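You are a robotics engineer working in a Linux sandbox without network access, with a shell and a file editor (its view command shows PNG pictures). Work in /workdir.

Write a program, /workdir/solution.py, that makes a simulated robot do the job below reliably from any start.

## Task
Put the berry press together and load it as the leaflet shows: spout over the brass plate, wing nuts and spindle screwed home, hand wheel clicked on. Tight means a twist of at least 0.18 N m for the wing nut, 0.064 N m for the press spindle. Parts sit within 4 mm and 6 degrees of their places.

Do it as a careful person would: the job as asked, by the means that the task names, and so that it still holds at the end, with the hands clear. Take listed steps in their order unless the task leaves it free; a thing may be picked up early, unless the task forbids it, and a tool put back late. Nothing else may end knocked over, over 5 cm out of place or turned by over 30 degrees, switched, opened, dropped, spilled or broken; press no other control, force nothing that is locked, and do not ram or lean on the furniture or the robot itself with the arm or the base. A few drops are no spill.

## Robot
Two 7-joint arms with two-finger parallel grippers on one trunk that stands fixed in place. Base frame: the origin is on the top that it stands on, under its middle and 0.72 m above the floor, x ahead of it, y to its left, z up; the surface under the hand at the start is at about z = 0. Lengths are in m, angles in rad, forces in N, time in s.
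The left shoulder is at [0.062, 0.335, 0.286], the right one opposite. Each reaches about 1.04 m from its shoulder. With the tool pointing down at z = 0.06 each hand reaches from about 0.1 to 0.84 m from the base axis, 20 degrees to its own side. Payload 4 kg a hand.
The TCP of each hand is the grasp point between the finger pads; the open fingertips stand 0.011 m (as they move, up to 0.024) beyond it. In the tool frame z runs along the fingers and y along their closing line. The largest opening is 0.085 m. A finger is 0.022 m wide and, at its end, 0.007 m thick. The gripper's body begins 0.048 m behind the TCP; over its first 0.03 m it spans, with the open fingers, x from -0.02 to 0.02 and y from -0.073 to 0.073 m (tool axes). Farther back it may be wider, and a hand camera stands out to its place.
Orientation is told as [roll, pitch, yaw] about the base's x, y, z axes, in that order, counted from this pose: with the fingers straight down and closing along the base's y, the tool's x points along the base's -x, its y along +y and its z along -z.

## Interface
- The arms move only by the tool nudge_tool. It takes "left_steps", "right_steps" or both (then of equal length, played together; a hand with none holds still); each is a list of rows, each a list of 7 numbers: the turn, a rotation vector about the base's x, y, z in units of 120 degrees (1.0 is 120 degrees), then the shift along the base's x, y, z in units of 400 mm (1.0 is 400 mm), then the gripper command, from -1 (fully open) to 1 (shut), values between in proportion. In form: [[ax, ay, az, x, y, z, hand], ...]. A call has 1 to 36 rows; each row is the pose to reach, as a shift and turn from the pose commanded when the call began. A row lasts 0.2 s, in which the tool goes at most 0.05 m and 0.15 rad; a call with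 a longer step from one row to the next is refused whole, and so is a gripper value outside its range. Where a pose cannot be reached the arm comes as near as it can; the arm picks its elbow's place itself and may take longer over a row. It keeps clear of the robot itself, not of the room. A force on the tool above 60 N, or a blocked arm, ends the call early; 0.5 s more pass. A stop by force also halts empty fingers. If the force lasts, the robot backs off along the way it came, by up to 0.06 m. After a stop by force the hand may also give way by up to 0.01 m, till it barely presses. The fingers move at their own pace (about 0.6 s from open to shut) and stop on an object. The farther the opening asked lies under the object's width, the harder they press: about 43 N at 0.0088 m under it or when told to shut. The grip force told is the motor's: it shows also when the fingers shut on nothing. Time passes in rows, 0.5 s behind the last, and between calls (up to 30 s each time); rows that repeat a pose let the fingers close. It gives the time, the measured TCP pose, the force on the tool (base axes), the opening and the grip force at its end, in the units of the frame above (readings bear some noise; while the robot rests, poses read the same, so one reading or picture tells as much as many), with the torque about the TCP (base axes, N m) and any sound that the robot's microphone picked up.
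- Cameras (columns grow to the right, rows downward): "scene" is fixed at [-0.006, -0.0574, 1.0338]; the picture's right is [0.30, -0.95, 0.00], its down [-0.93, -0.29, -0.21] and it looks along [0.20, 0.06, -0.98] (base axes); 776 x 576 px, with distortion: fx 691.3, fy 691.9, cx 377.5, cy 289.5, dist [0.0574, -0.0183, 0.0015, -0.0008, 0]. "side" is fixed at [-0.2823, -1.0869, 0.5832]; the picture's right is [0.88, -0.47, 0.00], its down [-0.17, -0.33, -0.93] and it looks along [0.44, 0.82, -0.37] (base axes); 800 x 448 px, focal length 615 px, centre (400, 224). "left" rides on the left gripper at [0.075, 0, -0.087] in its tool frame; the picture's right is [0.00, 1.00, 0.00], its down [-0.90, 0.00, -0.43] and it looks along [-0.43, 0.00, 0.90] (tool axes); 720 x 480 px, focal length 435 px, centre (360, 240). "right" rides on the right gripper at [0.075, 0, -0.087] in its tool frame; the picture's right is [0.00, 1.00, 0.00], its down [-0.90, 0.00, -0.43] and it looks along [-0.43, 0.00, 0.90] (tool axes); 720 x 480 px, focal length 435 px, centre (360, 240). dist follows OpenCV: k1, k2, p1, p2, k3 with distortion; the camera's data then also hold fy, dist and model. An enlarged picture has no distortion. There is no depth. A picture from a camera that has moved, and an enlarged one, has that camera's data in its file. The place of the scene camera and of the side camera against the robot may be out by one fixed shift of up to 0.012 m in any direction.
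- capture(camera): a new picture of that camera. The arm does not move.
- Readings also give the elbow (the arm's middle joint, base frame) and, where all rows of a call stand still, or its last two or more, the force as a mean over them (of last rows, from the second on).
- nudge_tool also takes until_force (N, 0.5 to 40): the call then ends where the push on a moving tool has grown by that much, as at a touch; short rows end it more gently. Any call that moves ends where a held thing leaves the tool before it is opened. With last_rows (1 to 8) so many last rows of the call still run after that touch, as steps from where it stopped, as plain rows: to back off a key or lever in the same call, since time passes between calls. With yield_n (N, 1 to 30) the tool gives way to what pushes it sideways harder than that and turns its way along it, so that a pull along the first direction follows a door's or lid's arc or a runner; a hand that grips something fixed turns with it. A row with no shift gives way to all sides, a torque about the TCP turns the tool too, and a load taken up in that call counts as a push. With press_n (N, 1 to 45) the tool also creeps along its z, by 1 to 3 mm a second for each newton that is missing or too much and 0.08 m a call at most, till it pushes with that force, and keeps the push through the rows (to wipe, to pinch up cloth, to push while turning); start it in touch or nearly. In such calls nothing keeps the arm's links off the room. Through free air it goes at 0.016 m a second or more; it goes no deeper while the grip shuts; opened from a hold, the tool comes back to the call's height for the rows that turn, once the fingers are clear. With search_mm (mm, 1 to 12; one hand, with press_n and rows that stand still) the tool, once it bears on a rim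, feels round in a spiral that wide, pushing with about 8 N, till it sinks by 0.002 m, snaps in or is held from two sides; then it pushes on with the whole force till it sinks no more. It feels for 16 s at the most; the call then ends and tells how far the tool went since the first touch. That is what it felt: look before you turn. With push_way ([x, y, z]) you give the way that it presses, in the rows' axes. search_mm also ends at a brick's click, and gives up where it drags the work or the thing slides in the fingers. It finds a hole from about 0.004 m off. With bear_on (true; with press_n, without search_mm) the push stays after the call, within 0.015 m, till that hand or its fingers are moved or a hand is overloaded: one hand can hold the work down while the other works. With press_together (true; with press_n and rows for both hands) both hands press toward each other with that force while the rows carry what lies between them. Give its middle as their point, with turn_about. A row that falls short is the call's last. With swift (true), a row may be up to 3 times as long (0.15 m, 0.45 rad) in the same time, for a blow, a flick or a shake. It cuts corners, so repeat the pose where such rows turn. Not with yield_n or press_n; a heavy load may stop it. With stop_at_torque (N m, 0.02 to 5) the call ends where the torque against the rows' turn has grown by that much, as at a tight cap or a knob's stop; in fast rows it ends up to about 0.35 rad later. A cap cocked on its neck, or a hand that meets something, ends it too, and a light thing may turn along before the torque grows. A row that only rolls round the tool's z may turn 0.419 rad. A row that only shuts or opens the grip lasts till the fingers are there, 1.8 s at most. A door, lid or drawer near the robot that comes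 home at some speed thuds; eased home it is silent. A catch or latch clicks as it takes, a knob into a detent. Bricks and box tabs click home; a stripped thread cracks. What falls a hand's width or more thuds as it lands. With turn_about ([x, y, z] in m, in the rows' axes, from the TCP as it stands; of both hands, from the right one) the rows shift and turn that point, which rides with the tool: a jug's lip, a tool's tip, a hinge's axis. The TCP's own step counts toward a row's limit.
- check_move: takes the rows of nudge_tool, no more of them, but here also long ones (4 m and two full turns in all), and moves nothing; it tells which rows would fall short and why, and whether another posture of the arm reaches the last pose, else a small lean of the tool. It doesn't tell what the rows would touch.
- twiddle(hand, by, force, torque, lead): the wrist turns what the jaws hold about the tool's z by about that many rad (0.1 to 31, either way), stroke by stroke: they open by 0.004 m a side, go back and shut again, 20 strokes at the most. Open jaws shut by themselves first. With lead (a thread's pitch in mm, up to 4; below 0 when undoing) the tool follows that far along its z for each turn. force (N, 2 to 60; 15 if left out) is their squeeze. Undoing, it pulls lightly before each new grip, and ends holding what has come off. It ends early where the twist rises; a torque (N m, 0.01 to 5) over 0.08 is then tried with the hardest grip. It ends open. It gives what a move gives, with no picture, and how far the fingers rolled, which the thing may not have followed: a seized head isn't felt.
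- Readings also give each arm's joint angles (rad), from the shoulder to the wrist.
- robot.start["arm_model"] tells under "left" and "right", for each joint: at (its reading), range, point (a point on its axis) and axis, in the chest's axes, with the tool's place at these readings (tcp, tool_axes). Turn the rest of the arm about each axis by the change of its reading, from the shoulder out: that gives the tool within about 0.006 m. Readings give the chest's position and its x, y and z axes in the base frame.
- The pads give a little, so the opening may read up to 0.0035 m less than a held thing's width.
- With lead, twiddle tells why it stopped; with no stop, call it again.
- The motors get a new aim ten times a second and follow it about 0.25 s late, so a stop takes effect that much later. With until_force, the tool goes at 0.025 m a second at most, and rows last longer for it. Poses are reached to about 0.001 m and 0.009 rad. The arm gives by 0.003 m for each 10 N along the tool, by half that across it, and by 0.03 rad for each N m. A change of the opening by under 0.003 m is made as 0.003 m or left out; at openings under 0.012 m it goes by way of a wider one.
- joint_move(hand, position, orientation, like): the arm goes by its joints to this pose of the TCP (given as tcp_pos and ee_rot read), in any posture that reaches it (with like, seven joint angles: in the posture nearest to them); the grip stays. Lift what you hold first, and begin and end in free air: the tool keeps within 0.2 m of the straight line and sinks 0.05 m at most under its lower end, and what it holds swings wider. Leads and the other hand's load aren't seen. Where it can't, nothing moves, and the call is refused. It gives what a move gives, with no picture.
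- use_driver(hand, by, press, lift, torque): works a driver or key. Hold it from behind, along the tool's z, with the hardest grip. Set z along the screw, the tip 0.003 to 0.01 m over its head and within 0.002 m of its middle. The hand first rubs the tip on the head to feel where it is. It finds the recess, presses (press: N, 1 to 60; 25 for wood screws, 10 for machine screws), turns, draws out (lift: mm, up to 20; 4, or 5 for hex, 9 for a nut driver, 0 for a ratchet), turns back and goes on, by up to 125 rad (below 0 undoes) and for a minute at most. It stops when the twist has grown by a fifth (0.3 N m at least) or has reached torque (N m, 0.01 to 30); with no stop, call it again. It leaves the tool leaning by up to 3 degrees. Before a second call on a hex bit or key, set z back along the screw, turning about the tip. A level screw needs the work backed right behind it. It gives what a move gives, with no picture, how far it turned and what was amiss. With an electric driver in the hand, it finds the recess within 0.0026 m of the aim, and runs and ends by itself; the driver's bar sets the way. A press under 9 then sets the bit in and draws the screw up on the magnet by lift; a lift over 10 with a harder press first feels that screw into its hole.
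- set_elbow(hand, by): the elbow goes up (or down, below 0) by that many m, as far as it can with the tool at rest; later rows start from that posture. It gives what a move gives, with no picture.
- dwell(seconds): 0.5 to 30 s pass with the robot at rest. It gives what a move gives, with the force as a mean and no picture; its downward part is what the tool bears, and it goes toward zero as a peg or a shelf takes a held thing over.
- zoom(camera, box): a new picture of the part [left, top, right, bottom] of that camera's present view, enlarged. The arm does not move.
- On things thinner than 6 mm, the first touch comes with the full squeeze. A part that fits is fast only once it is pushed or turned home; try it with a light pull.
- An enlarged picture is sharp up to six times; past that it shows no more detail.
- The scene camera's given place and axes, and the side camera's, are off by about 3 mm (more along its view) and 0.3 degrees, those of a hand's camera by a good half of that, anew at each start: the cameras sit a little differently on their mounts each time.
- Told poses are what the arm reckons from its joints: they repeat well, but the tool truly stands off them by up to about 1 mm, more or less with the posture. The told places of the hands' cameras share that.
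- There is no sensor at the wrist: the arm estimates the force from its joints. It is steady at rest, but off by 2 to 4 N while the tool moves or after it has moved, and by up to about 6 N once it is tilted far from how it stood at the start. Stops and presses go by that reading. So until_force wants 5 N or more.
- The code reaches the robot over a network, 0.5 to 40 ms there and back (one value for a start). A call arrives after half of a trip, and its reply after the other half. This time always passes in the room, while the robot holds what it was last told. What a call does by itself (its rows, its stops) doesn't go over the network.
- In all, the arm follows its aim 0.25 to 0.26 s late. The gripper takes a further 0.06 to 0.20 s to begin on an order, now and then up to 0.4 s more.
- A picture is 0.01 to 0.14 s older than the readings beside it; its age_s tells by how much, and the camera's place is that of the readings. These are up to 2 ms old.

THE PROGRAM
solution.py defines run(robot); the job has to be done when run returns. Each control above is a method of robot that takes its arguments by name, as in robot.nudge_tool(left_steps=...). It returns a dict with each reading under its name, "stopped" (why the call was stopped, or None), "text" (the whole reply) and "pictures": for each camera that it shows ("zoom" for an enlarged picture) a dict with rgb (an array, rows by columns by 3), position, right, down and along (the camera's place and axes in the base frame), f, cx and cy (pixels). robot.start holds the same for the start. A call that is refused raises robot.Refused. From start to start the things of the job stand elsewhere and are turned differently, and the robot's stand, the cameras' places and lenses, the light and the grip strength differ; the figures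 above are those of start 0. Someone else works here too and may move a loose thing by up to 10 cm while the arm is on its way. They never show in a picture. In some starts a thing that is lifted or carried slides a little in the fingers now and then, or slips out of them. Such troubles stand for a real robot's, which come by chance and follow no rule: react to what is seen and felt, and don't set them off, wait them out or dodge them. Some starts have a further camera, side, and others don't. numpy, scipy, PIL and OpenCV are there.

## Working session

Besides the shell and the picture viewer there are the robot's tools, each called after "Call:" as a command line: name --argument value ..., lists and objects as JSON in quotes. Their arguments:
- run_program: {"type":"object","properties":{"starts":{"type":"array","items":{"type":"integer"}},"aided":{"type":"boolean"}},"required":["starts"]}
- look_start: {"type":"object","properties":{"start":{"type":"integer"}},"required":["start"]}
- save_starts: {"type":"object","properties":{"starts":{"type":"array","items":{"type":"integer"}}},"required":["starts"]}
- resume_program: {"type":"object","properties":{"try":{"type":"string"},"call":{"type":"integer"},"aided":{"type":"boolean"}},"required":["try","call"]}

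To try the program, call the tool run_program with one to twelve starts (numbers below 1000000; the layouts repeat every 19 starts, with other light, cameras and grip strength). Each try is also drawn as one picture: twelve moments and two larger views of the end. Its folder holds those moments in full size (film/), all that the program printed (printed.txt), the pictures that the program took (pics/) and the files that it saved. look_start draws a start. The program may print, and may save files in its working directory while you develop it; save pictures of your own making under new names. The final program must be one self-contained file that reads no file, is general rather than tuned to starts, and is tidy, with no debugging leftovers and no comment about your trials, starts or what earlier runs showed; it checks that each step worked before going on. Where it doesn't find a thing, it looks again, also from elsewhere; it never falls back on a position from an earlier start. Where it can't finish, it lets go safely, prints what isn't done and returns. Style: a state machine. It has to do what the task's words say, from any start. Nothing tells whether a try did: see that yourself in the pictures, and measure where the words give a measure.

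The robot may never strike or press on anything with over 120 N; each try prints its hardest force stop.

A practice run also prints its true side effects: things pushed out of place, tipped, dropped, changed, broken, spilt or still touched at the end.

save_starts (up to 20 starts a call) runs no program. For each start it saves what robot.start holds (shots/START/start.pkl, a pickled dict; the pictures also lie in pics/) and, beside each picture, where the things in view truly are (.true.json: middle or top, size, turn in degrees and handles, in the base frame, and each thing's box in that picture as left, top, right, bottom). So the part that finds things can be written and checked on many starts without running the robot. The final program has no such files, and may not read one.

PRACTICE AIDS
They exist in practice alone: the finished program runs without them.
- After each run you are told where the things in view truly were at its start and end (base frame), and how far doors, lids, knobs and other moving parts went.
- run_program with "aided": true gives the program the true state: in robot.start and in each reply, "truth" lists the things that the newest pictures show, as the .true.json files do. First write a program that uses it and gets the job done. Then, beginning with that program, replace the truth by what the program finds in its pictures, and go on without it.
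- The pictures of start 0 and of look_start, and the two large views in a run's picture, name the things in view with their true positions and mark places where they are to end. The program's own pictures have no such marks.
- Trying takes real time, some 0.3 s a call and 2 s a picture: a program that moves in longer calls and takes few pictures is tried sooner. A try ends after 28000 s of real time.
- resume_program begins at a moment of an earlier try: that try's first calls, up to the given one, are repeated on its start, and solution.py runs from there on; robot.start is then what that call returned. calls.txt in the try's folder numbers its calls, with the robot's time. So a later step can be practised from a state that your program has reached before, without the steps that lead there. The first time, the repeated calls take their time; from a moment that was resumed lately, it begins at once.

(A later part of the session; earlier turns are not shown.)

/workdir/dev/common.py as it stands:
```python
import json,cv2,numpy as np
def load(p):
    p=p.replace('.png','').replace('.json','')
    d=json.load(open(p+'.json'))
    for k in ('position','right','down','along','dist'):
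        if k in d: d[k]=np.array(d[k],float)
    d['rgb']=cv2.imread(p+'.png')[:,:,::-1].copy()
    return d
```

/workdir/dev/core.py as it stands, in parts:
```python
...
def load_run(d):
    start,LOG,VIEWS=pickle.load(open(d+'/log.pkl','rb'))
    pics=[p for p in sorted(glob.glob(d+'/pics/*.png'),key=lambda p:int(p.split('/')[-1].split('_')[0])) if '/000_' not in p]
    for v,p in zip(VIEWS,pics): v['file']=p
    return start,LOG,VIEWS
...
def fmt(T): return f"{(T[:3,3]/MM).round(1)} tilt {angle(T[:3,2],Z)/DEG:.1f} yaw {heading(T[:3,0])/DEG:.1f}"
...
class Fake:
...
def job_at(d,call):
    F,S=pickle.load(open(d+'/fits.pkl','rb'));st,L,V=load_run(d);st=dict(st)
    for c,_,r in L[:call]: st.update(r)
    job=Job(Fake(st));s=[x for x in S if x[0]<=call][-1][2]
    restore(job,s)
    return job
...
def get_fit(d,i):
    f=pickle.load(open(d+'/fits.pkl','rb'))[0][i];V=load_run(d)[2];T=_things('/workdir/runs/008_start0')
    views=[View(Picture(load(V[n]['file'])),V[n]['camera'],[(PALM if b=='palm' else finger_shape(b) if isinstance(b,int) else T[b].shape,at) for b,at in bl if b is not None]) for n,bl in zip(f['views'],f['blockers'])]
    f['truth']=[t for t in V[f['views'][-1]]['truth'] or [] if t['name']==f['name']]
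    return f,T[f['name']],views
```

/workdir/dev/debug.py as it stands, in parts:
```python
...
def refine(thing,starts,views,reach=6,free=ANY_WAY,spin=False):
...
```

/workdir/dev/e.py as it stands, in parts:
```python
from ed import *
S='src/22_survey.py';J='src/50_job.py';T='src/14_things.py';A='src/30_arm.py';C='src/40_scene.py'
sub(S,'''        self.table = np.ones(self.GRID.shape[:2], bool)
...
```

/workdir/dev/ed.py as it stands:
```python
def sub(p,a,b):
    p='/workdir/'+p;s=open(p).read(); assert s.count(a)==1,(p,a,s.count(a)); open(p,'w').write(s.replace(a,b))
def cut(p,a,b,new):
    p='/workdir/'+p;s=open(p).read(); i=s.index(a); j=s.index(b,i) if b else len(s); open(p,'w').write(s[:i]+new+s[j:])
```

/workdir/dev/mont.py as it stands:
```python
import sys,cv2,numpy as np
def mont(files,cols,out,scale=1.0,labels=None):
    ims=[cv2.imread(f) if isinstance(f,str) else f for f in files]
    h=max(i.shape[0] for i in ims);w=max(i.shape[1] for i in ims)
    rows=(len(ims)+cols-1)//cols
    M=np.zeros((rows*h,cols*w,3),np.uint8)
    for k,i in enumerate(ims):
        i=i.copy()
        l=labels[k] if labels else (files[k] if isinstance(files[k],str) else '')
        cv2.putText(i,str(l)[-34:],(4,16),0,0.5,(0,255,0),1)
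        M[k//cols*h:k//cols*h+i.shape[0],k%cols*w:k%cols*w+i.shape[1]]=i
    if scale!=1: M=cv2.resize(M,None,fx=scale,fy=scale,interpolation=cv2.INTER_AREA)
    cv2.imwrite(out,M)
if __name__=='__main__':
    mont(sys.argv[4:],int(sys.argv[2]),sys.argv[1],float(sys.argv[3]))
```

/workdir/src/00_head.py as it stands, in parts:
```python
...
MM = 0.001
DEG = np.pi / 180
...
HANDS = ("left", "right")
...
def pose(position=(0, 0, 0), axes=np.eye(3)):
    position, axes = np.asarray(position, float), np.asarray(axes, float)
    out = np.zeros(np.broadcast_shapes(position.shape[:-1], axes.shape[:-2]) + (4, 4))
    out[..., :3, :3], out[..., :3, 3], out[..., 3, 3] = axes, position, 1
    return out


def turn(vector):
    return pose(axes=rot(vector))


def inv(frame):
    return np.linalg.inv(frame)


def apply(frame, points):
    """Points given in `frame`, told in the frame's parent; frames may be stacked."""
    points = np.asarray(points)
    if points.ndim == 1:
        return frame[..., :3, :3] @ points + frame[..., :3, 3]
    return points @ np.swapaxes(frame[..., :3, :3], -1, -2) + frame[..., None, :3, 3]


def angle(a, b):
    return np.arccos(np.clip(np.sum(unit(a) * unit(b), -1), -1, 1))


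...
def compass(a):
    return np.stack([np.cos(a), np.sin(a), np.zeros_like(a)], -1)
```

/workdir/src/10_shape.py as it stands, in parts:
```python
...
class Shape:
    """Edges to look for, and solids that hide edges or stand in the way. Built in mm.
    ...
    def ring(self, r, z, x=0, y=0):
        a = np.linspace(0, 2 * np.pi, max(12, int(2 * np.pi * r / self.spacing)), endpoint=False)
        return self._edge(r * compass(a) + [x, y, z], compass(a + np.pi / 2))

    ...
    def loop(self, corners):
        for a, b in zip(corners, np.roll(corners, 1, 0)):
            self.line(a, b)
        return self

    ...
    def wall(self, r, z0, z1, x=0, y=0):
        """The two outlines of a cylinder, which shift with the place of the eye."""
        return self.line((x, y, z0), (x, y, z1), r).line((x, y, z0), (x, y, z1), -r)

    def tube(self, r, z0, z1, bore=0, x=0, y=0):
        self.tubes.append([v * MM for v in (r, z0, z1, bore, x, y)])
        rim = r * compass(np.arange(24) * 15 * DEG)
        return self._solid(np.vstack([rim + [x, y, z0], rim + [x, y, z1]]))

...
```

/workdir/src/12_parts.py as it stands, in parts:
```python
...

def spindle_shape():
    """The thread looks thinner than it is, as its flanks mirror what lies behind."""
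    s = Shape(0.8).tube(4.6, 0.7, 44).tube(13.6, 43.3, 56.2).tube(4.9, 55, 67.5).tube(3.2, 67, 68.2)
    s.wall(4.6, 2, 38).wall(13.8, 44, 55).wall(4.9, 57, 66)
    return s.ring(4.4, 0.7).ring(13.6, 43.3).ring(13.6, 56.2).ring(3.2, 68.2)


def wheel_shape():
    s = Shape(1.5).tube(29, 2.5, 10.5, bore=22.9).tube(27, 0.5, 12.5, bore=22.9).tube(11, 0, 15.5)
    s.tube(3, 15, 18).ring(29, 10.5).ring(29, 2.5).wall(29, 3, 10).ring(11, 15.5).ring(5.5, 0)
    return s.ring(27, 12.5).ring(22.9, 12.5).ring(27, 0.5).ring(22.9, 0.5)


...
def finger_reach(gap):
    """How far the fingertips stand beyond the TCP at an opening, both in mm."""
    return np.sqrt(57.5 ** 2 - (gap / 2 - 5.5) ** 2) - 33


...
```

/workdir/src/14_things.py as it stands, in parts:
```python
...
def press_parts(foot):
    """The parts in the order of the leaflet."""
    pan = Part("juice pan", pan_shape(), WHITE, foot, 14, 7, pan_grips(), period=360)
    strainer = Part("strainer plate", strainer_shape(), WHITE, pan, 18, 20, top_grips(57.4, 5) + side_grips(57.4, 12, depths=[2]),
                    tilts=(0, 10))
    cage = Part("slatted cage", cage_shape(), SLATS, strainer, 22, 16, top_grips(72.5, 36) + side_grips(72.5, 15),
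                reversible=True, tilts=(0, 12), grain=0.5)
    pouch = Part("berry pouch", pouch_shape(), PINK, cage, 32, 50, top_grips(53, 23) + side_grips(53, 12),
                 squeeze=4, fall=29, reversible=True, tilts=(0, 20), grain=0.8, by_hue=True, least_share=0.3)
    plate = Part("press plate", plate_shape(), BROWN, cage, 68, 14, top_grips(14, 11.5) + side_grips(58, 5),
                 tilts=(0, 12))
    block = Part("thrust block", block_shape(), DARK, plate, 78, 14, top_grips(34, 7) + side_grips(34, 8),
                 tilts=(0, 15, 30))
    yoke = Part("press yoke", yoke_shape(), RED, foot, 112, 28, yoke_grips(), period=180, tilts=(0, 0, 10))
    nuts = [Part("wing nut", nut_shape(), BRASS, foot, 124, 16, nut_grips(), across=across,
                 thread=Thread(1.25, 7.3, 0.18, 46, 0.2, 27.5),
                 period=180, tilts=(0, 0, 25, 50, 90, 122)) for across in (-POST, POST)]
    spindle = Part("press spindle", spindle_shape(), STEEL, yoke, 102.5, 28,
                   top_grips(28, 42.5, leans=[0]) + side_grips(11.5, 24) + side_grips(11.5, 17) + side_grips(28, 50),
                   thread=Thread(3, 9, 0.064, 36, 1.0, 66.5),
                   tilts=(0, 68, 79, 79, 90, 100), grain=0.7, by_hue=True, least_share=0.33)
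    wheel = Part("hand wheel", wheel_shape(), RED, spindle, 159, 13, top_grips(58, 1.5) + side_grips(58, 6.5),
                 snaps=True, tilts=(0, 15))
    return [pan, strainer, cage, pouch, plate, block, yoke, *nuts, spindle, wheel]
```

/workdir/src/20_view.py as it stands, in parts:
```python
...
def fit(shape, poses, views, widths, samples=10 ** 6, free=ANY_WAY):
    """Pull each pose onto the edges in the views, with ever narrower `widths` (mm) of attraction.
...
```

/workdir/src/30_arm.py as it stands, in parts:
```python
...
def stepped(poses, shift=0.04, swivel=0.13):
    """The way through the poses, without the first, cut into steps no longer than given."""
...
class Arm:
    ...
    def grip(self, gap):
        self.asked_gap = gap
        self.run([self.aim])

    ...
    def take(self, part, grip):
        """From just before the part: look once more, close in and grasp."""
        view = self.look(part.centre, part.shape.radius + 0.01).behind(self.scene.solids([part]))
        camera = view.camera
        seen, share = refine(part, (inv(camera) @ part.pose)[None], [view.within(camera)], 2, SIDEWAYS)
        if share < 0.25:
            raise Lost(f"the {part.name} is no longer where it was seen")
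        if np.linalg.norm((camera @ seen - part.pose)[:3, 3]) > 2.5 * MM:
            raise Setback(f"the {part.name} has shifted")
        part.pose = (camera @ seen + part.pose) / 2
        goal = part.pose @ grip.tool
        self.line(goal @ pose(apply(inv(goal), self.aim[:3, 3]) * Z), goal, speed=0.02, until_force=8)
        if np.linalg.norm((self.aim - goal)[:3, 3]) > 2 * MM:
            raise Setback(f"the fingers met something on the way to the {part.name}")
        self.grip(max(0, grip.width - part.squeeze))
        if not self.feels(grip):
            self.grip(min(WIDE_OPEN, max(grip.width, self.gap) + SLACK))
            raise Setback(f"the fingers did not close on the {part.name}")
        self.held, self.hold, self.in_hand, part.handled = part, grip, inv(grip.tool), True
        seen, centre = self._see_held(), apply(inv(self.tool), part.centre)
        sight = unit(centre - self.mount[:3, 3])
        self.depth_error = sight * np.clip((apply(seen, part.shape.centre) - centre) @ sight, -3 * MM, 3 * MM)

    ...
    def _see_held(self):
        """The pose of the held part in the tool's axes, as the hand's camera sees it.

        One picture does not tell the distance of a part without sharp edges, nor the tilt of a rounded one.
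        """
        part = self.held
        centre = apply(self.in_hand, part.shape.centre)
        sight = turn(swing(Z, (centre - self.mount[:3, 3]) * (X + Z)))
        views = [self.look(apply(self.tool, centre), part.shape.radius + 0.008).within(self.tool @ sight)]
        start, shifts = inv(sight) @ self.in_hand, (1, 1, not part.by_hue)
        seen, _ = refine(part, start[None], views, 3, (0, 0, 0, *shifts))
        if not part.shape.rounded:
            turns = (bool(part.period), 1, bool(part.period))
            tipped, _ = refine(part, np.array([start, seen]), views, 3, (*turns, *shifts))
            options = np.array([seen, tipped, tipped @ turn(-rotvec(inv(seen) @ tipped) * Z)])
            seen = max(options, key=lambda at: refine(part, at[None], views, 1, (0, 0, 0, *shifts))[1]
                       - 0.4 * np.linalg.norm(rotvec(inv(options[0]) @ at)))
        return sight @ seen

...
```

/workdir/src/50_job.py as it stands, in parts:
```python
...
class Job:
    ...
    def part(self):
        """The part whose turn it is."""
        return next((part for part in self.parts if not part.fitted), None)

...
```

View /workdir/view/a.png

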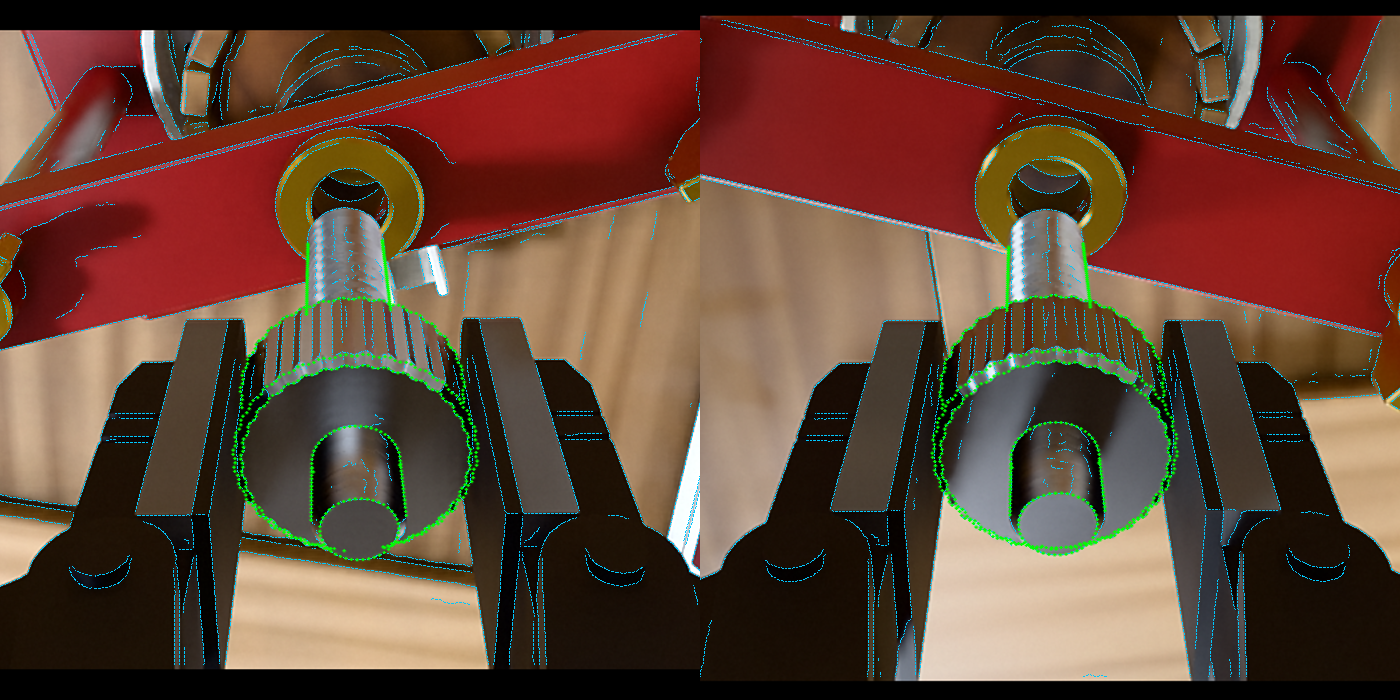

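```bash
cd /workdir/dev; cat > t26.py <<'E'
from core import *
import copy
def collect():
    cases=[]
    for d in sorted(glob.glob('/workdir/runs/02[34]_*')):
        F,S=pickle.load(open(d+'/fits.pkl','rb'));V=load_run(d)[2];seen=set();n=collections.Counter()
        for i,f in enumerate(F):
            v=V[f['views'][0]]
            if f['name']!='press spindle' or f['views'][0] in seen: continue
            seen.add(f['views'][0])
            kind=f['who'] if f['who']!='_see_held' else 'knob' if v['gap']>20 else 'shaft'
            n[kind]+=1
            if n[kind]>3: continue
            g,th,views=get_fit(d,i)
            if g['truth'] and np.linalg.norm(apply(g['T'],.0345*Z)-g['truth'][0]['centre'])<0.01: cases.append((kind,d[-11:],i,views,v['tool'],g['T'],g['truth'][0]))
    return cases,th
cases,th=collect()
def model(walls=(4.6,5.9),zig=0,rings=((13.7,44.2),(13.7,56.5),(12.9,57.3)),tip=((4.4,0.7),)):
    s = Shape(0.8).tube(4.4, 0.7, 45).tube(13.4, 44.2, 56.5).tube(12.6,56,57.3).tube(5, 56, 67.2).tube(4, 67, 68.2)
    for r in walls: s.wall(r, 2, 38)
    s.wall(13.8,45,56).wall(5, 57.7, 66.7).ring(4.1,68.2).ring(5,57.3)
    a=np.arange(72)*5*DEG
    for r,z in rings:
        if zig: s.loop(compass(a)*(r+np.where(np.arange(72)%2,-zig,zig))[:,None]+[0,0,z])
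        else: s.ring(r,z)
    for r,z in tip: s.ring(r,z)
    return s
def test(name,shape,grain=0.7,by_hue=True,final=False):
    t=copy.copy(th);t.shape=shape;t.grain=grain;t.by_hue=by_hue;R=collections.defaultdict(list)
    for kind,d,i,views,tool,T,tr in cases:
        if kind=='take': continue
        rnd=np.random.default_rng(i);T0=T.copy();T0[:3,3]+=np.array(tr['centre'])-apply(T,.0345*Z)+rnd.normal(0,1*MM,3)
        p,s=refine(t,T0[None],views,3)
        if final:
            P,S=fit(shape,p[None]@turn(np.outer([0,2.5,5,7.5],Z)*DEG),views,(1,0.8,0.6,0.5,0.4,0.3,0.3,0.3));p=P[0]
        e=(apply(p,.0345*Z)-tr['centre'])/MM
        R[kind].append((np.linalg.norm(e),abs(angle(p[:3,2],Z)/DEG-tr.get('tilt',0)),s))
    print(name)
    for k,r in R.items():
        r=np.array(r);print(f"   {k:14} n {len(r)} err med {np.median(r[:,0]):.1f} p90 {np.percentile(r[:,0],90):.1f} max {r[:,0].max():.1f} | tilt med {np.median(r[:,1]):.1f} max {r[:,1].max():.1f} | share med {np.median(r[:,2]):.2f} min {r[:,2].min():.2f}",flush=True)
if __name__=='__main__':
  if sys.argv[1]=='a':
    test('old',th.shape)
    test('both',model())
    test('both final',model(),final=True)
    test('5.9 final',model((5.9,)),final=True)
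  else:
    test('both nohue 0.5',model(),0.5,False)
    test('5.9 nohue 0.5',model((5.9,)),0.5,False)
    test('zig final',model(zig=0.2),final=True)
    test('5.3 final',model((5.3,)),final=True)
E
(OMP_NUM_THREADS=1 python t26.py a > /tmp/a.txt & OMP_NUM_THREADS=1 python t26.py b > /tmp/b.txt; wait); cat /tmp/a.txt /tmp/b.txt
```

```text
old
   locate         n 18 err med 1.6 p90 2.4 max 2.5 | tilt med 2.1 max 3.1 | share med 0.50 min 0.43
   shaft          n 30 err med 6.0 p90 27.3 max 36.0 | tilt med 4.5 max 38.2 | share med 0.47 min 0.33
   hand_over      n 17 err med 1.2 p90 1.8 max 2.5 | tilt med 0.8 max 1.6 | share med 0.55 min 0.51
   knob           n 42 err med 1.9 p90 3.2 max 7.6 | tilt med 1.6 max 5.8 | share med 0.51 min 0.33
   measure_press  n 15 err med 1.3 p90 1.6 max 1.9 | tilt med 1.7 max 2.6 | share med 0.65 min 0.61
both
   locate         n 18 err med 1.2 p90 1.5 max 2.2 | tilt med 0.8 max 2.3 | share med 0.42 min 0.38
   shaft          n 30 err med 3.0 p90 22.4 max 33.1 | tilt med 0.9 max 46.5 | share med 0.44 min 0.31
   hand_over      n 17 err med 1.0 p90 1.7 max 2.6 | tilt med 0.7 max 3.0 | share med 0.53 min 0.50
   knob           n 42 err med 1.5 p90 2.8 max 8.1 | tilt med 1.2 max 9.5 | share med 0.49 min 0.31
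   measure_press  n 15 err med 1.3 p90 1.7 max 2.0 | tilt med 0.9 max 2.2 | share med 0.60 min 0.57
both final
   locate         n 18 err med 1.0 p90 1.4 max 1.6 | tilt med 0.3 max 2.2 | share med 0.42 min 0.38
   shaft          n 30 err med 2.6 p90 22.5 max 29.4 | tilt med 0.9 max 43.4 | share med 0.44 min 0.31
   hand_over      n 17 err med 1.0 p90 1.7 max 2.6 | tilt med 0.8 max 2.0 | share med 0.53 min 0.50
   knob           n 42 err med 1.1 p90 2.0 max 6.9 | tilt med 0.9 max 10.3 | share med 0.49 min 0.31
   measure_press  n 15 err med 1.1 p90 1.5 max 1.9 | tilt med 0.4 max 0.8 | share med 0.60 min 0.57
5.9 final
   locate         n 18 err med 1.0 p90 1.6 max 1.7 | tilt med 0.4 max 3.6 | share med 0.42 min 0.35
   shaft          n 30 err med 2.7 p90 12.0 max 16.9 | tilt med 0.8 max 33.5 | share med 0.45 min 0.35
   hand_over      n 17 err med 1.1 p90 1.8 max 2.6 | tilt med 0.6 max 1.5 | share med 0.53 min 0.50
   knob           n 42 err med 1.2 p90 2.0 max 10.2 | tilt med 0.9 max 12.6 | share med 0.52 min 0.32
   measure_press  n 15 err med 1.1 p90 1.5 max 1.9 | tilt med 0.4 max 0.9 | share med 0.59 min 0.57
both nohue 0.5
   locate         n 18 err med 1.1 p90 1.4 max 1.6 | tilt med 0.4 max 1.5 | share med 0.39 min 0.32
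   shaft          n 30 err med 12.4 p90 23.6 max 29.2 | tilt med 1.7 max 28.8 | share med 0.51 min 0.37
   hand_over      n 17 err med 1.1 p90 1.9 max 2.6 | tilt med 0.6 max 2.4 | share med 0.54 min 0.43
   knob           n 42 err med 1.2 p90 1.8 max 2.3 | tilt med 0.8 max 4.0 | share med 0.61 min 0.32
   measure_press  n 15 err med 1.1 p90 1.5 max 1.9 | tilt med 0.4 max 0.9 | share med 0.60 min 0.56
5.9 nohue 0.5
   locate         n 18 err med 1.0 p90 1.5 max 1.6 | tilt med 0.4 max 2.5 | share med 0.46 min 0.37
   shaft          n 30 err med 5.8 p90 16.0 max 21.0 | tilt med 1.2 max 28.9 | share med 0.53 min 0.42
   hand_over      n 17 err med 1.1 p90 1.9 max 2.7 | tilt med 0.4 max 1.6 | share med 0.56 min 0.44
   knob           n 42 err med 1.2 p90 2.0 max 2.4 | tilt med 0.8 max 3.8 | share med 0.65 min 0.39
   measure_press  n 15 err med 1.1 p90 1.5 max 1.9 | tilt med 0.4 max 0.8 | share med 0.60 min 0.57
zig final
   locate         n 18 err med 1.0 p90 1.4 max 1.7 | tilt med 0.4 max 1.9 | share med 0.38 min 0.34
   shaft          n 30 err med 4.3 p90 23.8 max 40.2 | tilt med 1.3 max 51.5 | share med 0.40 min 0.30
   hand_over      n 17 err med 1.0 p90 1.7 max 2.5 | tilt med 0.4 max 1.0 | share med 0.41 min 0.37
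   knob           n 42 err med 1.1 p90 1.9 max 10.1 | tilt med 0.8 max 15.3 | share med 0.40 min 0.29
   measure_press  n 15 err med 1.0 p90 1.4 max 1.8 | tilt med 0.3 max 0.6 | share med 0.45 min 0.43
5.3 final
   locate         n 18 err med 1.1 p90 1.5 max 1.5 | tilt med 0.6 max 3.9 | share med 0.44 min 0.39
   shaft          n 30 err med 2.4 p90 12.7 max 22.1 | tilt med 0.6 max 33.0 | share med 0.46 min 0.35
   hand_over      n 17 err med 1.1 p90 1.7 max 2.7 | tilt med 0.7 max 1.6 | share med 0.53 min 0.50
   knob           n 42 err med 1.2 p90 2.1 max 7.4 | tilt med 1.1 max 11.1 | share med 0.50 min 0.33
   measure_press  n 15 err med 1.1 p90 1.5 max 1.9 | tilt med 0.4 max 0.9 | share med 0.59 min 0.57
```

```bash
cd /workdir/dev; cat > t27.py <<'E'
from t26 import *
import t26
t26.cases=[c for c in cases if c[0] in('knob','locate')]
def model2(tip,zig=0,rings=((13.7,44.2),(13.7,56.5),(12.9,57.3))):
    s = Shape(0.8).tube(5.5, 1.5, 45).tube(4.4,0,2).tube(13.4, 44.2, 56.5).tube(12.6,56,57.3).tube(5, 56, 67.2).tube(4, 67, 68.2)
    s.wall(5.9, 2, 40).wall(13.8,45,56).wall(5, 57.7, 66.7).ring(4.1,68.2).ring(5,57.3)
    a=np.arange(72)*5*DEG
    for r,z in rings:
        if zig: s.loop(compass(a)*(r+np.where(np.arange(72)%2,-zig,zig))[:,None]+[0,0,z])
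        else: s.ring(r,z)
    s.spacing=0.3
    for r,z in tip: s.ring(r,z)
    return s
if __name__=='__main__':
  if sys.argv[1]=='a':
    for z in (0.8,1.5,2.2,2.9): test(f'tip 5.7 {z}',model2([(5.7,z)]),0.5,False)
  else:
    test('grain .3',model2([(5.7,1.5)]),0.3,False)
    test('grain .7',model2([(5.7,1.5)]),0.7,False)
    test('zig',model2([(5.7,1.5)],0.2),0.5,False,True)
    test('rings',model2([(5.7,1.5)],rings=((13.6,44),(13.6,56.5),(12.8,57.3))),0.5,False)
E
(OMP_NUM_THREADS=1 python t27.py a > /tmp/a.txt & OMP_NUM_THREADS=1 python t27.py b > /tmp/b.txt; wait); cat /tmp/a.txt /tmp/b.txt
```

```text
tip 5.7 0.8
   locate         n 18 err med 1.1 p90 1.4 max 1.7 | tilt med 0.2 max 0.9 | share med 0.46 min 0.37
   knob           n 42 err med 0.8 p90 1.5 max 5.1 | tilt med 0.3 max 6.4 | share med 0.66 min 0.39
tip 5.7 1.5
   locate         n 18 err med 1.0 p90 1.3 max 1.5 | tilt med 0.7 max 1.7 | share med 0.47 min 0.40
   knob           n 42 err med 0.9 p90 1.7 max 9.0 | tilt med 0.5 max 16.7 | share med 0.67 min 0.33
tip 5.7 2.2
   locate         n 18 err med 1.0 p90 1.6 max 1.9 | tilt med 1.1 max 3.2 | share med 0.42 min 0.35
   knob           n 42 err med 1.0 p90 1.8 max 3.8 | tilt med 0.6 max 1.2 | share med 0.68 min 0.46
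tip 5.7 2.9
   locate         n 18 err med 1.1 p90 1.7 max 1.8 | tilt med 0.4 max 3.2 | share med 0.43 min 0.35
   knob           n 42 err med 1.2 p90 1.9 max 2.1 | tilt med 0.7 max 4.0 | share med 0.68 min 0.42
grain .3
   locate         n 18 err med 1.0 p90 1.3 max 1.5 | tilt med 0.8 max 1.7 | share med 0.47 min 0.40
   knob           n 42 err med 0.9 p90 1.6 max 6.9 | tilt med 0.4 max 23.5 | share med 0.67 min 0.32
grain .7
   locate         n 18 err med 1.0 p90 2.0 max 2.2 | tilt med 0.8 max 3.7 | share med 0.43 min 0.30
   knob           n 42 err med 1.0 p90 2.0 max 8.8 | tilt med 0.5 max 12.0 | share med 0.66 min 0.32
zig
   locate         n 18 err med 1.0 p90 1.4 max 2.8 | tilt med 0.7 max 1.9 | share med 0.41 min 0.35
   knob           n 42 err med 0.8 p90 1.6 max 16.0 | tilt med 0.4 max 14.2 | share med 0.70 min 0.29
rings
   locate         n 18 err med 1.1 p90 1.5 max 2.5 | tilt med 0.7 max 1.8 | share med 0.46 min 0.40
   knob           n 42 err med 1.2 p90 2.0 max 6.8 | tilt med 0.3 max 23.3 | share med 0.68 min 0.33
```

```bash
cd /workdir/dev; cat > t28.py <<'E'
from core import *
R=collections.defaultdict(list)
for d in sorted(glob.glob('/workdir/runs/02[234]_*')):
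    F,S=pickle.load(open(d+'/fits.pkl','rb'));V=load_run(d)[2];job=Job(Fake(load_run(d)[0]))
    for call,name,s in S:
        if name!='lower': continue
        for m,g,h,ih,hold,de in s['arms']:
            if h is None: continue
            p=job.parts[h];v=[v for v in V if v['call']<=call and v['at']][-1]
            tr=[t for t in v['truth'] or [] if t['name']==p.name]
            if not tr: continue
            c0=p.shape.centre if p.name!='juice pan' else np.array([0,-0.0126,0.012])
            c=apply(v['tool']@ih,c0);t=min(tr,key=lambda t:np.linalg.norm(c-t['centre']))
            e=v['tool'][:3,:3].T@(c-t['centre'])
            R[p.name].append(np.r_[e,e+de]/MM)
for k,r in R.items():
    r=np.array(r);print(f"{k:15} n {len(r)} corrected mean",r[:,:3].mean(0).round(1),'sd',r[:,:3].std(0).round(1),' raw mean',r[:,3:].mean(0).round(1),'sd',r[:,3:].std(0).round(1))
E
python t28.py
```

```text
juice pan       n 25 corrected mean [ 0.6 -0.   0.3] sd [0.6 0.5 0.6]  raw mean [ 0.6 -0.1  0.3] sd [0.7 0.5 0.5]
strainer plate  n 23 corrected mean [0.3 0.1 0. ] sd [0.5 0.5 0.3]  raw mean [ 0.4  0.1 -0.1] sd [0.6 0.5 0.4]
slatted cage    n 23 corrected mean [ 0.4  0.1 -0. ] sd [0.6 0.3 0.5]  raw mean [0.4 0.1 0. ] sd [0.5 0.3 0.6]
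berry pouch     n 23 corrected mean [ 0.4 -0.   0.6] sd [0.4 0.4 0.6]  raw mean [ 0.5 -0.   0.4] sd [0.5 0.4 0.6]
press plate     n 21 corrected mean [-0.1  0.1  0.4] sd [0.3 0.4 0.6]  raw mean [-0.5  0.1  1. ] sd [0.3 0.4 0.5]
thrust block    n 21 corrected mean [-0.1  0.1  0.5] sd [0.5 0.5 0.5]  raw mean [-0.4  0.1  0.9] sd [0.5 0.5 0.5]
press yoke      n 21 corrected mean [0.4 0.3 0.2] sd [0.7 0.4 0.9]  raw mean [-0.   0.3  0.8] sd [0.7 0.4 0.7]
wing nut        n 32 corrected mean [ 0.3 -0.1  0.2] sd [0.7 0.4 0.9]  raw mean [-0.5 -0.1  1.4] sd [0.6 0.4 0.7]
press spindle   n 17 corrected mean [ 1.2  0.1 -1.3] sd [1.9 1.  2.9]  raw mean [ 0.9  0.1 -0.8] sd [1.5 1.  2.3]
hand wheel      n 14 corrected mean [0.1 0.1 0.3] sd [0.3 0.5 0.4]  raw mean [0.3 0.1 0.1] sd [0.3 0.5 0.3]
```

```bash
cd /workdir/dev; python - <<'E'
from ed import *
cut('src/12_parts.py','def spindle_shape():','def wheel_shape():','''def spindle_shape():
    s = Shape(0.8).tube(4.4, 0, 2).tube(5.5, 1.5, 45).tube(13.4, 44.2, 56.5).tube(12.6, 56, 57.3)
    s.tube(5, 56, 67.2).tube(4, 67, 68.2).wall(5.9, 2, 40).wall(13.8, 45, 56).wall(5, 57.7, 66.7)
    s.ring(13.7, 44.2).ring(13.7, 56.5).ring(12.9, 57.3).ring(5, 57.3).ring(4.1, 68.2)
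    s.spacing = 0.4
    return s.ring(5.7, 0.8)


''')
sub('src/14_things.py',"grain=0.7, by_hue=True, least_share=0.33)","grain=0.5, least_share=0.3)")
sub('src/30_arm.py',"""        self.held, self.hold, self.in_hand, part.handled = part, grip, inv(grip.tool), True
""","""        self.held, self.hold, self.in_hand, self.depth_error = part, grip, inv(grip.tool), np.zeros(3)
        part.handled = True
""")
sub('src/30_arm.py',"self.depth_error = sight * np.clip((apply(seen, part.shape.centre) - centre) @ sight, -3 * MM, 3 * MM)",
"self.depth_error = sight * np.clip((apply(seen, part.shape.centre) - centre) @ sight / 2, -MM, MM)")
sub('src/30_arm.py',"One picture does not tell the distance of a part without sharp edges, nor the tilt of a rounded one.",
"One picture does not tell the distance of a part that is seen from its side, nor the tilt of a rounded one.")
sub('src/30_arm.py',"""        start, shifts = inv(sight) @ self.in_hand, (1, 1, not part.by_hue)
        seen, _ = refine(part, start[None], views, 3, (0, 0, 0, *shifts))
        if not part.shape.rounded:
            turns = (bool(part.period), 1, bool(part.period))
            tipped, _ = refine(part, np.array([start, seen]), views, 3, (*turns, *shifts))
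""","""        pads = pose((finger_reach(self.gap) - 7) * MM * Z)
        starts = inv(sight) @ pads @ turn(np.outer((0, -6, 6, -14, 14), DEG * Y)) @ inv(pads)
        starts = starts @ pose(self.depth_error) @ self.in_hand
        shifts = (1, 1, self.hold.final and not part.shape.rounded)
        seen, _ = refine(part, starts[:1], views, 3, (0, 0, 0, *shifts))
        if not part.shape.rounded:
            slender = bool(part.period or part.thread)
            tipped, _ = refine(part, np.array([*starts, seen]), views, 3, (slender, 1, slender, *shifts))
""")
E
grep -n "REFUSED" -B6 ../runs/024_start{5,16}/log.txt | sed 's/stops so far.*N.\]//' | cut -c1-330; cat par.sh t8.py
```

```text
../runs/024_start5/log.txt-417-    # 675 nudge_tool left {} [' z 155.9 F [-1.6  1.6  0. ] M [-0.2  -0.3   0.01] gap 46.1 grip 0.1 q7 2.096
../runs/024_start5/log.txt-418-[675 t941 cpu167] SCREW WING NUT left
../runs/024_start5/log.txt-419-    # 676 nudge_tool left {} [' z 157.3 F [-1.7  2.3 -0.5] M [-0.35 -0.26  0.03] gap 46.1 grip 0.1 q7 2.11
../runs/024_start5/log.txt-420-    # 677 nudge_tool left {} [' z 157.0 F [-0.4  0.1 -0.6] M [-0.07 -0.15 -0.07] gap 46.1 grip 0.1 q7 0.611
../runs/024_start5/log.txt-421-    # 678 nudge_tool left {} [' z 156.8 F [0.5 2.3 0.4] M [-0.42  0.1  -0.05] gap 46.1 grip 0.1 q7 0.363
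../runs/024_start5/log.txt-422-    # 679 nudge_tool left {} [' z 156.8 F [ 1.9 -5.8  0.4] M [-0.68  0.24 -0.04] gap 16.0 grip 43.0 q7 0.361
../runs/024_start5/log.txt:423:REFUSED nudge_tool was refused: row 1 steps farther than a row can; nothing moved
--
../runs/024_start16/log.txt-346-    # 512 nudge_tool left {'press_n': 3} [] z 159.1 F [-1.7 -7.2  3.1] M [0.25 0.36 0.08] gap 16.0 grip 28.5 q7 1.88
../runs/024_start16/log.txt-347-    # 513 nudge_tool left {} [] z 159.0 F [ 1.7 -2.6 -1.2] M [0.44 0.23 0.15] gap 46.1 grip 0.0 q7 1.881
../runs/024_start16/log.txt-348-[513 t706 cpu128] SCREW WING NUT left
../runs/024_start16/log.txt-349-    # 514 nudge_tool left {} [] z 154.6 F [ 1.5 -1.7  0.1] M [ 0.08  0.23 -0.1 ] gap 46.1 grip 0.0 q7 1.929
../runs/024_start16/log.txt-350-    # 516 nudge_tool left {} [] z 154.0 F [ 1.9 -0.4 -0.1] M [-0.05  0.25 -0.04] gap 46.1 grip 0.1 q7 0.066
../runs/024_start16/log.txt-351-    # 517 nudge_tool left {} [] z 155.3 F [ 3.2 -7.8 -0.4] M [-0.1   0.35 -0.14] gap 16.0 grip 39.3 q7 0.065
../runs/024_start16/log.txt:352:REFUSED nudge_tool was refused: row 1 steps farther than a row can; nothing moved
#!/bin/bash
# par.sh script dirs... : run on two halves
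s=$1; shift; a=("$@"); n=$(( (${#a[@]}+1)/2 ))
export OMP_NUM_THREADS=1 OPENBLAS_NUM_THREADS=1
python $s "${a[@]:0:$n}" > /tmp/p0 2>&1 &
python $s "${a[@]:$n}" > /tmp/p1 2>&1; wait; cat /tmp/p0 /tmp/p1
"""survey vs truth: t8.py RUNDIR[:CALL]...  (replays Job.survey's search on saved pictures)"""
from core import *
def replay(d,call=0):
    st,L,V=load_run(d);S=pickle.load(open(d+'/fits.pkl','rb'))[1]
    i=[k for k,x in enumerate(S) if x[1]=='survey' and x[0]>=call][0];a,b=S[i][0],S[i+1][0]
    job=job_at(d,a);job.setbacks[job.part]=int(call>20);job.part.handled=True
    vs=[v for v in V if a<v['call']<=b and (not v['at'] or v['at'][1]>.05)]
    views=[mkview(v).coarser(job.foot.centre,1) if v['at'] else mkview(v) for v in vs]
    tr=list({(t['name'],*np.round(t['centre'],2)):t for v in vs for t in v['truth'] or []}.values())
    return job,views,tr
if __name__=='__main__':
  for x in sys.argv[1:]:
    d,_,c=x.partition(':');job,views,tr=replay(d,int(c or 0));t0=time.time();job.find_all(Survey(views,job.scene.trunk));x=x.split('/')[-1]
    for th in job.scene.things:
        mine=[t for t in tr if th.name in t['name']]
        if not mine or getattr(th,'fitted',0): continue
        err=lambda T:round(min(np.linalg.norm((t['centre']-apply(T,th.shape.centre))[:2]) for t in mine)/MM)
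        if th.pose is None or err(th.pose)>4: print(x,th.name,th.pose is not None and (err(th.pose),fmt(th.pose)),'leads',[err(l) for l in th.leads])
    print(x,job.part.name,f'{time.time()-t0:.0f}s')
```

```bash
cd /workdir/dev; python - <<'E'
from core import *
for d,c in (('024_start5',680),('024_start16',518)):
    st,L,V=load_run('../runs/'+d)
    for k in (c-3,c-2,c-1):
        a=L[k][1];r=L[k][2];print(k+1,np.array(a['left_steps'])[[0,-1]]*([120*DEG]*3+[400]*3+[1]),r.get('left_ee_rot'),r.get('refused'))
E
./par.sh t8.py ../runs/024_start* ../runs/023_start{6,8,11,12,15,17,18} | grep -v "s$"
```

```text
678 [[-0.     0.     0.392  0.     0.     0.    -0.082]
 [-0.     0.     0.392  0.     0.     0.    -0.082]] [0.011, 0.004, 2.988] None
679 [[0. 0. 0. 0. 0. 0. 1.]
 [0. 0. 0. 0. 0. 0. 1.]] [0.018, 0.005, 2.983] None
680 [[ 0.012  0.001 -0.208 -1.888 -4.449  1.335  1.   ]
 [ 0.012  0.001 -0.208 -1.888 -4.449  1.335  1.   ]] None nudge_tool was refused: row 1 steps farther than a row can; nothing moved
516 [[-0.     0.     0.392  0.     0.     0.    -0.082]
 [-0.     0.     0.392  0.     0.     0.    -0.082]] [0.007, 0.0, 2.964] None
517 [[0. 0. 0. 0. 0. 0. 1.]
 [0. 0. 0. 0. 0. 0. 1.]] [0.014, 0.002, 2.958] None
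518 [[ 0.007 -0.003 -0.398 -1.202 -3.434  4.097  1.   ]
 [ 0.    -0.01  -2.75  -1.202 -3.434  3.629  1.   ]] None nudge_tool was refused: row 1 steps farther than a row can; nothing moved
Traceback (most recent call last):
  File "/workdir/dev/t8.py", line 13, in <module>
    d,_,c=x.partition(':');job,views,tr=replay(d,int(c or 0));t0=time.time();job.find_all(Survey(views,job.scene.trunk));x=x.split('/')[-1]
                                        ~~~~~~^^^^^^^^^^^^^^^
  File "/workdir/dev/t8.py", line 4, in replay
    st,L,V=load_run(d);S=pickle.load(open(d+'/fits.pkl','rb'))[1]
           ~~~~~~~~^^^
  File "/workdir/dev/core.py", line 20, in load_run
    start,LOG,VIEWS=pickle.load(open(d+'/log.pkl','rb'))
                                ~~~~^^^^^^^^^^^^^^^^^^^
FileNotFoundError: [Errno 2] No such file or directory: '../runs/023_start6/log.pkl'
```

```bash
cd /workdir/dev; ls ../runs | tr '\n' ' '; python - <<'E'
from core import *
for d,a,b in (('024_start5',668,680),('024_start16',507,518)):
    st,L,V=load_run('../runs/'+d);job=job_at('../runs/'+d,b-1);print('seat',fmt(job.part.seat))
    for k in range(a,b-1):
        c,x,r=L[k]
        if 'left_steps' in x and c=='nudge_tool': print(k+1,{k:v for k,v in x.items() if k!='left_steps'},np.array(x['left_steps'])[-1]*([120*DEG]*3+[400]*3+[1]),np.array(r['left_tcp_pos'])*1000,r['left_ee_rot'],r['left_force'],r['stopped'])
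E
grep -n "slender" ../src/30_arm.py
```

```text
002_start14 003_start12 004_start8 005_start8 006_start0 006_start7 007_start20 007_start24 007_start25 007_start29 007_start30 007_start32 007_start35 007_start37 008_start0 008_start8 009_start0 009_start8 010_start0 010_start7 010_start8 011_start8 012_start0 012_start7 012_start8 013_start8 014_start8 015_start8 016_start8 017_start8 018_start8 019_start8 020_start8 021_start0 021_start1 021_start10 021_start2 021_start3 021_start4 021_start5 021_start6 021_start7 021_start9 022_start6 023_start10 023_start11 023_start12 023_start13 023_start14 023_start15 023_start16 023_start17 023_start18 023_start4 023_start5 023_start9 024_start0 024_start1 024_start10 024_start13 024_start14 024_start16 024_start2 024_start3 024_start4 024_start5 024_start7 024_start9 seat [347.   11.6 124. ] tilt 0.0 yaw 95.9
669 {'until_force': 6} [  0.      0.      0.002  -2.597   0.141 -18.837   0.835] [345.6   9.6 164.4] [0.02, -0.007, -1.721] [0.4, 0.9, 0.6] stopped in row 5 (left hand): the force on the tool changed by as much as was asked; the commanded pose now lies on the row's line, as far along as the tool got
670 {} [ 0.005  0.006  0.    -0.358  0.572  3.084  0.835] [345.3  11.1 167.3] [0.009, 0.0, -1.721] [-0.4, 1.7, -1.5] None
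672 {'until_force': 6} [ -0.01    0.021  -0.      2.322   1.533 -18.715   0.835] [347.1  12.1 156.9] [-0.005, -0.012, -1.721] [-0.2, 0.4, 0.6] stopped in row 9 (left hand): the force on the tool changed by as much as was asked; the commanded pose now lies on the row's line, as far along as the tool got
673 {'press_n': 3} [ 0.003  0.01  -2.772 -0.163  1.914  0.007  0.835] [346.9  11.4 156.4] [-0.012, -0.014, 1.782] [0.5, -3.4, 3.5] None
674 {'press_n': 3} [ 0.01   0.007 -1.932  1.27   1.575  0.504  0.835] [346.9  12.  156. ] [-0.012, -0.024, -0.152] [-4.3, -4.9, 0.9] None
675 {} [ 0.     0.     0.     0.     0.     0.    -0.082] [346.8  12.  155.9] [-0.012, -0.026, -0.155] [-1.6, 1.6, 0.0] None
676 {} [ 0.015  0.022 -0.     0.112 -0.449  2.175 -0.082] [348.   15.5 157.3] [0.005, 0.002, -0.148] [-1.7, 2.3, -0.5] None
677 {} [-0.     0.     2.741  0.     0.     0.    -0.082] [348.3  15.  157. ] [0.011, 0.004, 2.6] [-0.4, 0.1, -0.6] None
678 {} [-0.     0.     0.392  0.     0.     0.    -0.082] [348.9  16.  156.8] [0.011, 0.004, 2.988] [0.5, 2.3, 0.4] None
679 {} [0. 0. 0. 0. 0. 0. 1.] [348.1  12.1 156.8] [0.018, 0.005, 2.983] [1.9, -5.8, 0.4] None
seat [345.7 -90.  124. ] tilt 0.0 yaw -100.1
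508 {} [ 0.002  0.002  0.    -1.034  0.289  4.846  0.835] [343.3 -90.8 171.6] [0.007, -0.011, -1.745] [2.2, -1.6, -2.5] None
510 {'until_force': 6} [ -0.047   0.003  -0.      2.059   2.268 -18.837   0.835] [345.6 -88.9 160.2] [0.012, -0.063, -1.744] [2.8, -1.7, 0.2] stopped in row 9 (left hand): the force on the tool changed by as much as was asked; the commanded pose now lies on the row's line, as far along as the tool got
511 {'press_n': 3} [-0.016 -0.004 -2.772  0.564 -0.624 -0.002  0.835] [346.2 -91.5 159.4] [0.023, -0.052, 1.766] [-1.1, -4.7, 3.9] None
512 {'press_n': 3} [-0.004 -0.009 -1.94  -0.741  2.012  0.802  0.835] [344.4 -90.3 159.1] [0.005, -0.059, -0.178] [-1.7, -7.2, 3.1] None
513 {} [ 0.     0.     0.     0.     0.     0.    -0.082] [344.4 -90.3 159. ] [0.005, -0.059, -0.18] [1.7, -2.6, -1.2] None
514 {} [ 0.006  0.059 -0.     1.298  0.266 -0.925 -0.082] [347.1 -86.6 154.6] [0.012, -0.002, -0.176] [1.5, -1.7, 0.1] None
515 {} [-0.     0.     2.743  0.     0.     0.    -0.082] [347.2 -87.6 154.9] [0.007, -0.004, 2.574] [0.5, -1.7, 0.0] None
516 {} [-0.     0.     0.392  0.     0.     0.    -0.082] [346.9 -86.6 154. ] [0.007, 0.0, 2.964] [1.9, -0.4, -0.1] None
517 {} [0. 0. 0. 0. 0. 0. 1.] [346.1 -90.1 155.3] [0.014, 0.002, 2.958] [3.2, -7.8, -0.4] None
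395:            slender = bool(part.period or part.thread)
396:            tipped, _ = refine(part, np.array([*starts, seen]), views, 3, (slender, 1, slender, *shifts))
```

```bash
cd /workdir/dev; ./par.sh t8.py ../runs/024_start* ../runs/023_start1[1258] | grep -v "s$"
```

```text
(no output)
```

```bash
cd /workdir/dev; cat > t29.py <<'E'
from core import *
R=[]
for d in sorted(glob.glob('/workdir/runs/02[34]_*')):
    st,L,V=load_run(d)
    for h in HANDS:
        C=[(a,r) for c,a,r in L if c=='nudge_tool' and h+'_steps' in a and 'text' in r]
        for i in range(1,len(C)-3):
            a,r=C[i]
            if not(r['stopped'] and 'until_force' in a): continue
            p0=np.array(C[i-1][1][h+'_tcp_pos']);p=np.array(r[h+'_tcp_pos']);rows=np.array(a[h+'_steps'])[:,3:6]*.4
            path=stepped(pose(np.vstack([p0,p0+rows])),0.0002)[:,:3,3];q=path[np.argmin(np.linalg.norm(path-p,axis=1))]
            if np.linalg.norm(q-p)<1.2*MM: continue
            s=np.zeros(3)
            for a2,r2 in C[i+1:i+4]:
                if r2['stopped'] or 'press_n' in a2: break
                s+=np.array(a2[h+'_steps'])[-1,3:6]*.4
                if np.linalg.norm(s)>0.015:
                    n=np.array(r2[h+'_tcp_pos']);R.append([np.linalg.norm(n-p-s)/MM,np.linalg.norm(n-q-s)/MM,np.linalg.norm(q-p)/MM]);break
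R=np.array(R);print(len(R),R.mean(0));print(R[np.argsort(-R[:,2])][:12].round(1))
E
python t29.py
```

```text
10 [1.171 1.541 1.929]
[[0.4 3.8 4. ]
 [0.8 2.  2.5]
 [2.2 1.2 1.9]
 [1.4 0.8 1.9]
 [0.4 1.5 1.9]
 [1.3 2.3 1.6]
 [2.5 1.2 1.5]
 [1.1 1.1 1.4]
 [0.7 1.2 1.4]
 [0.9 0.4 1.2]]
```

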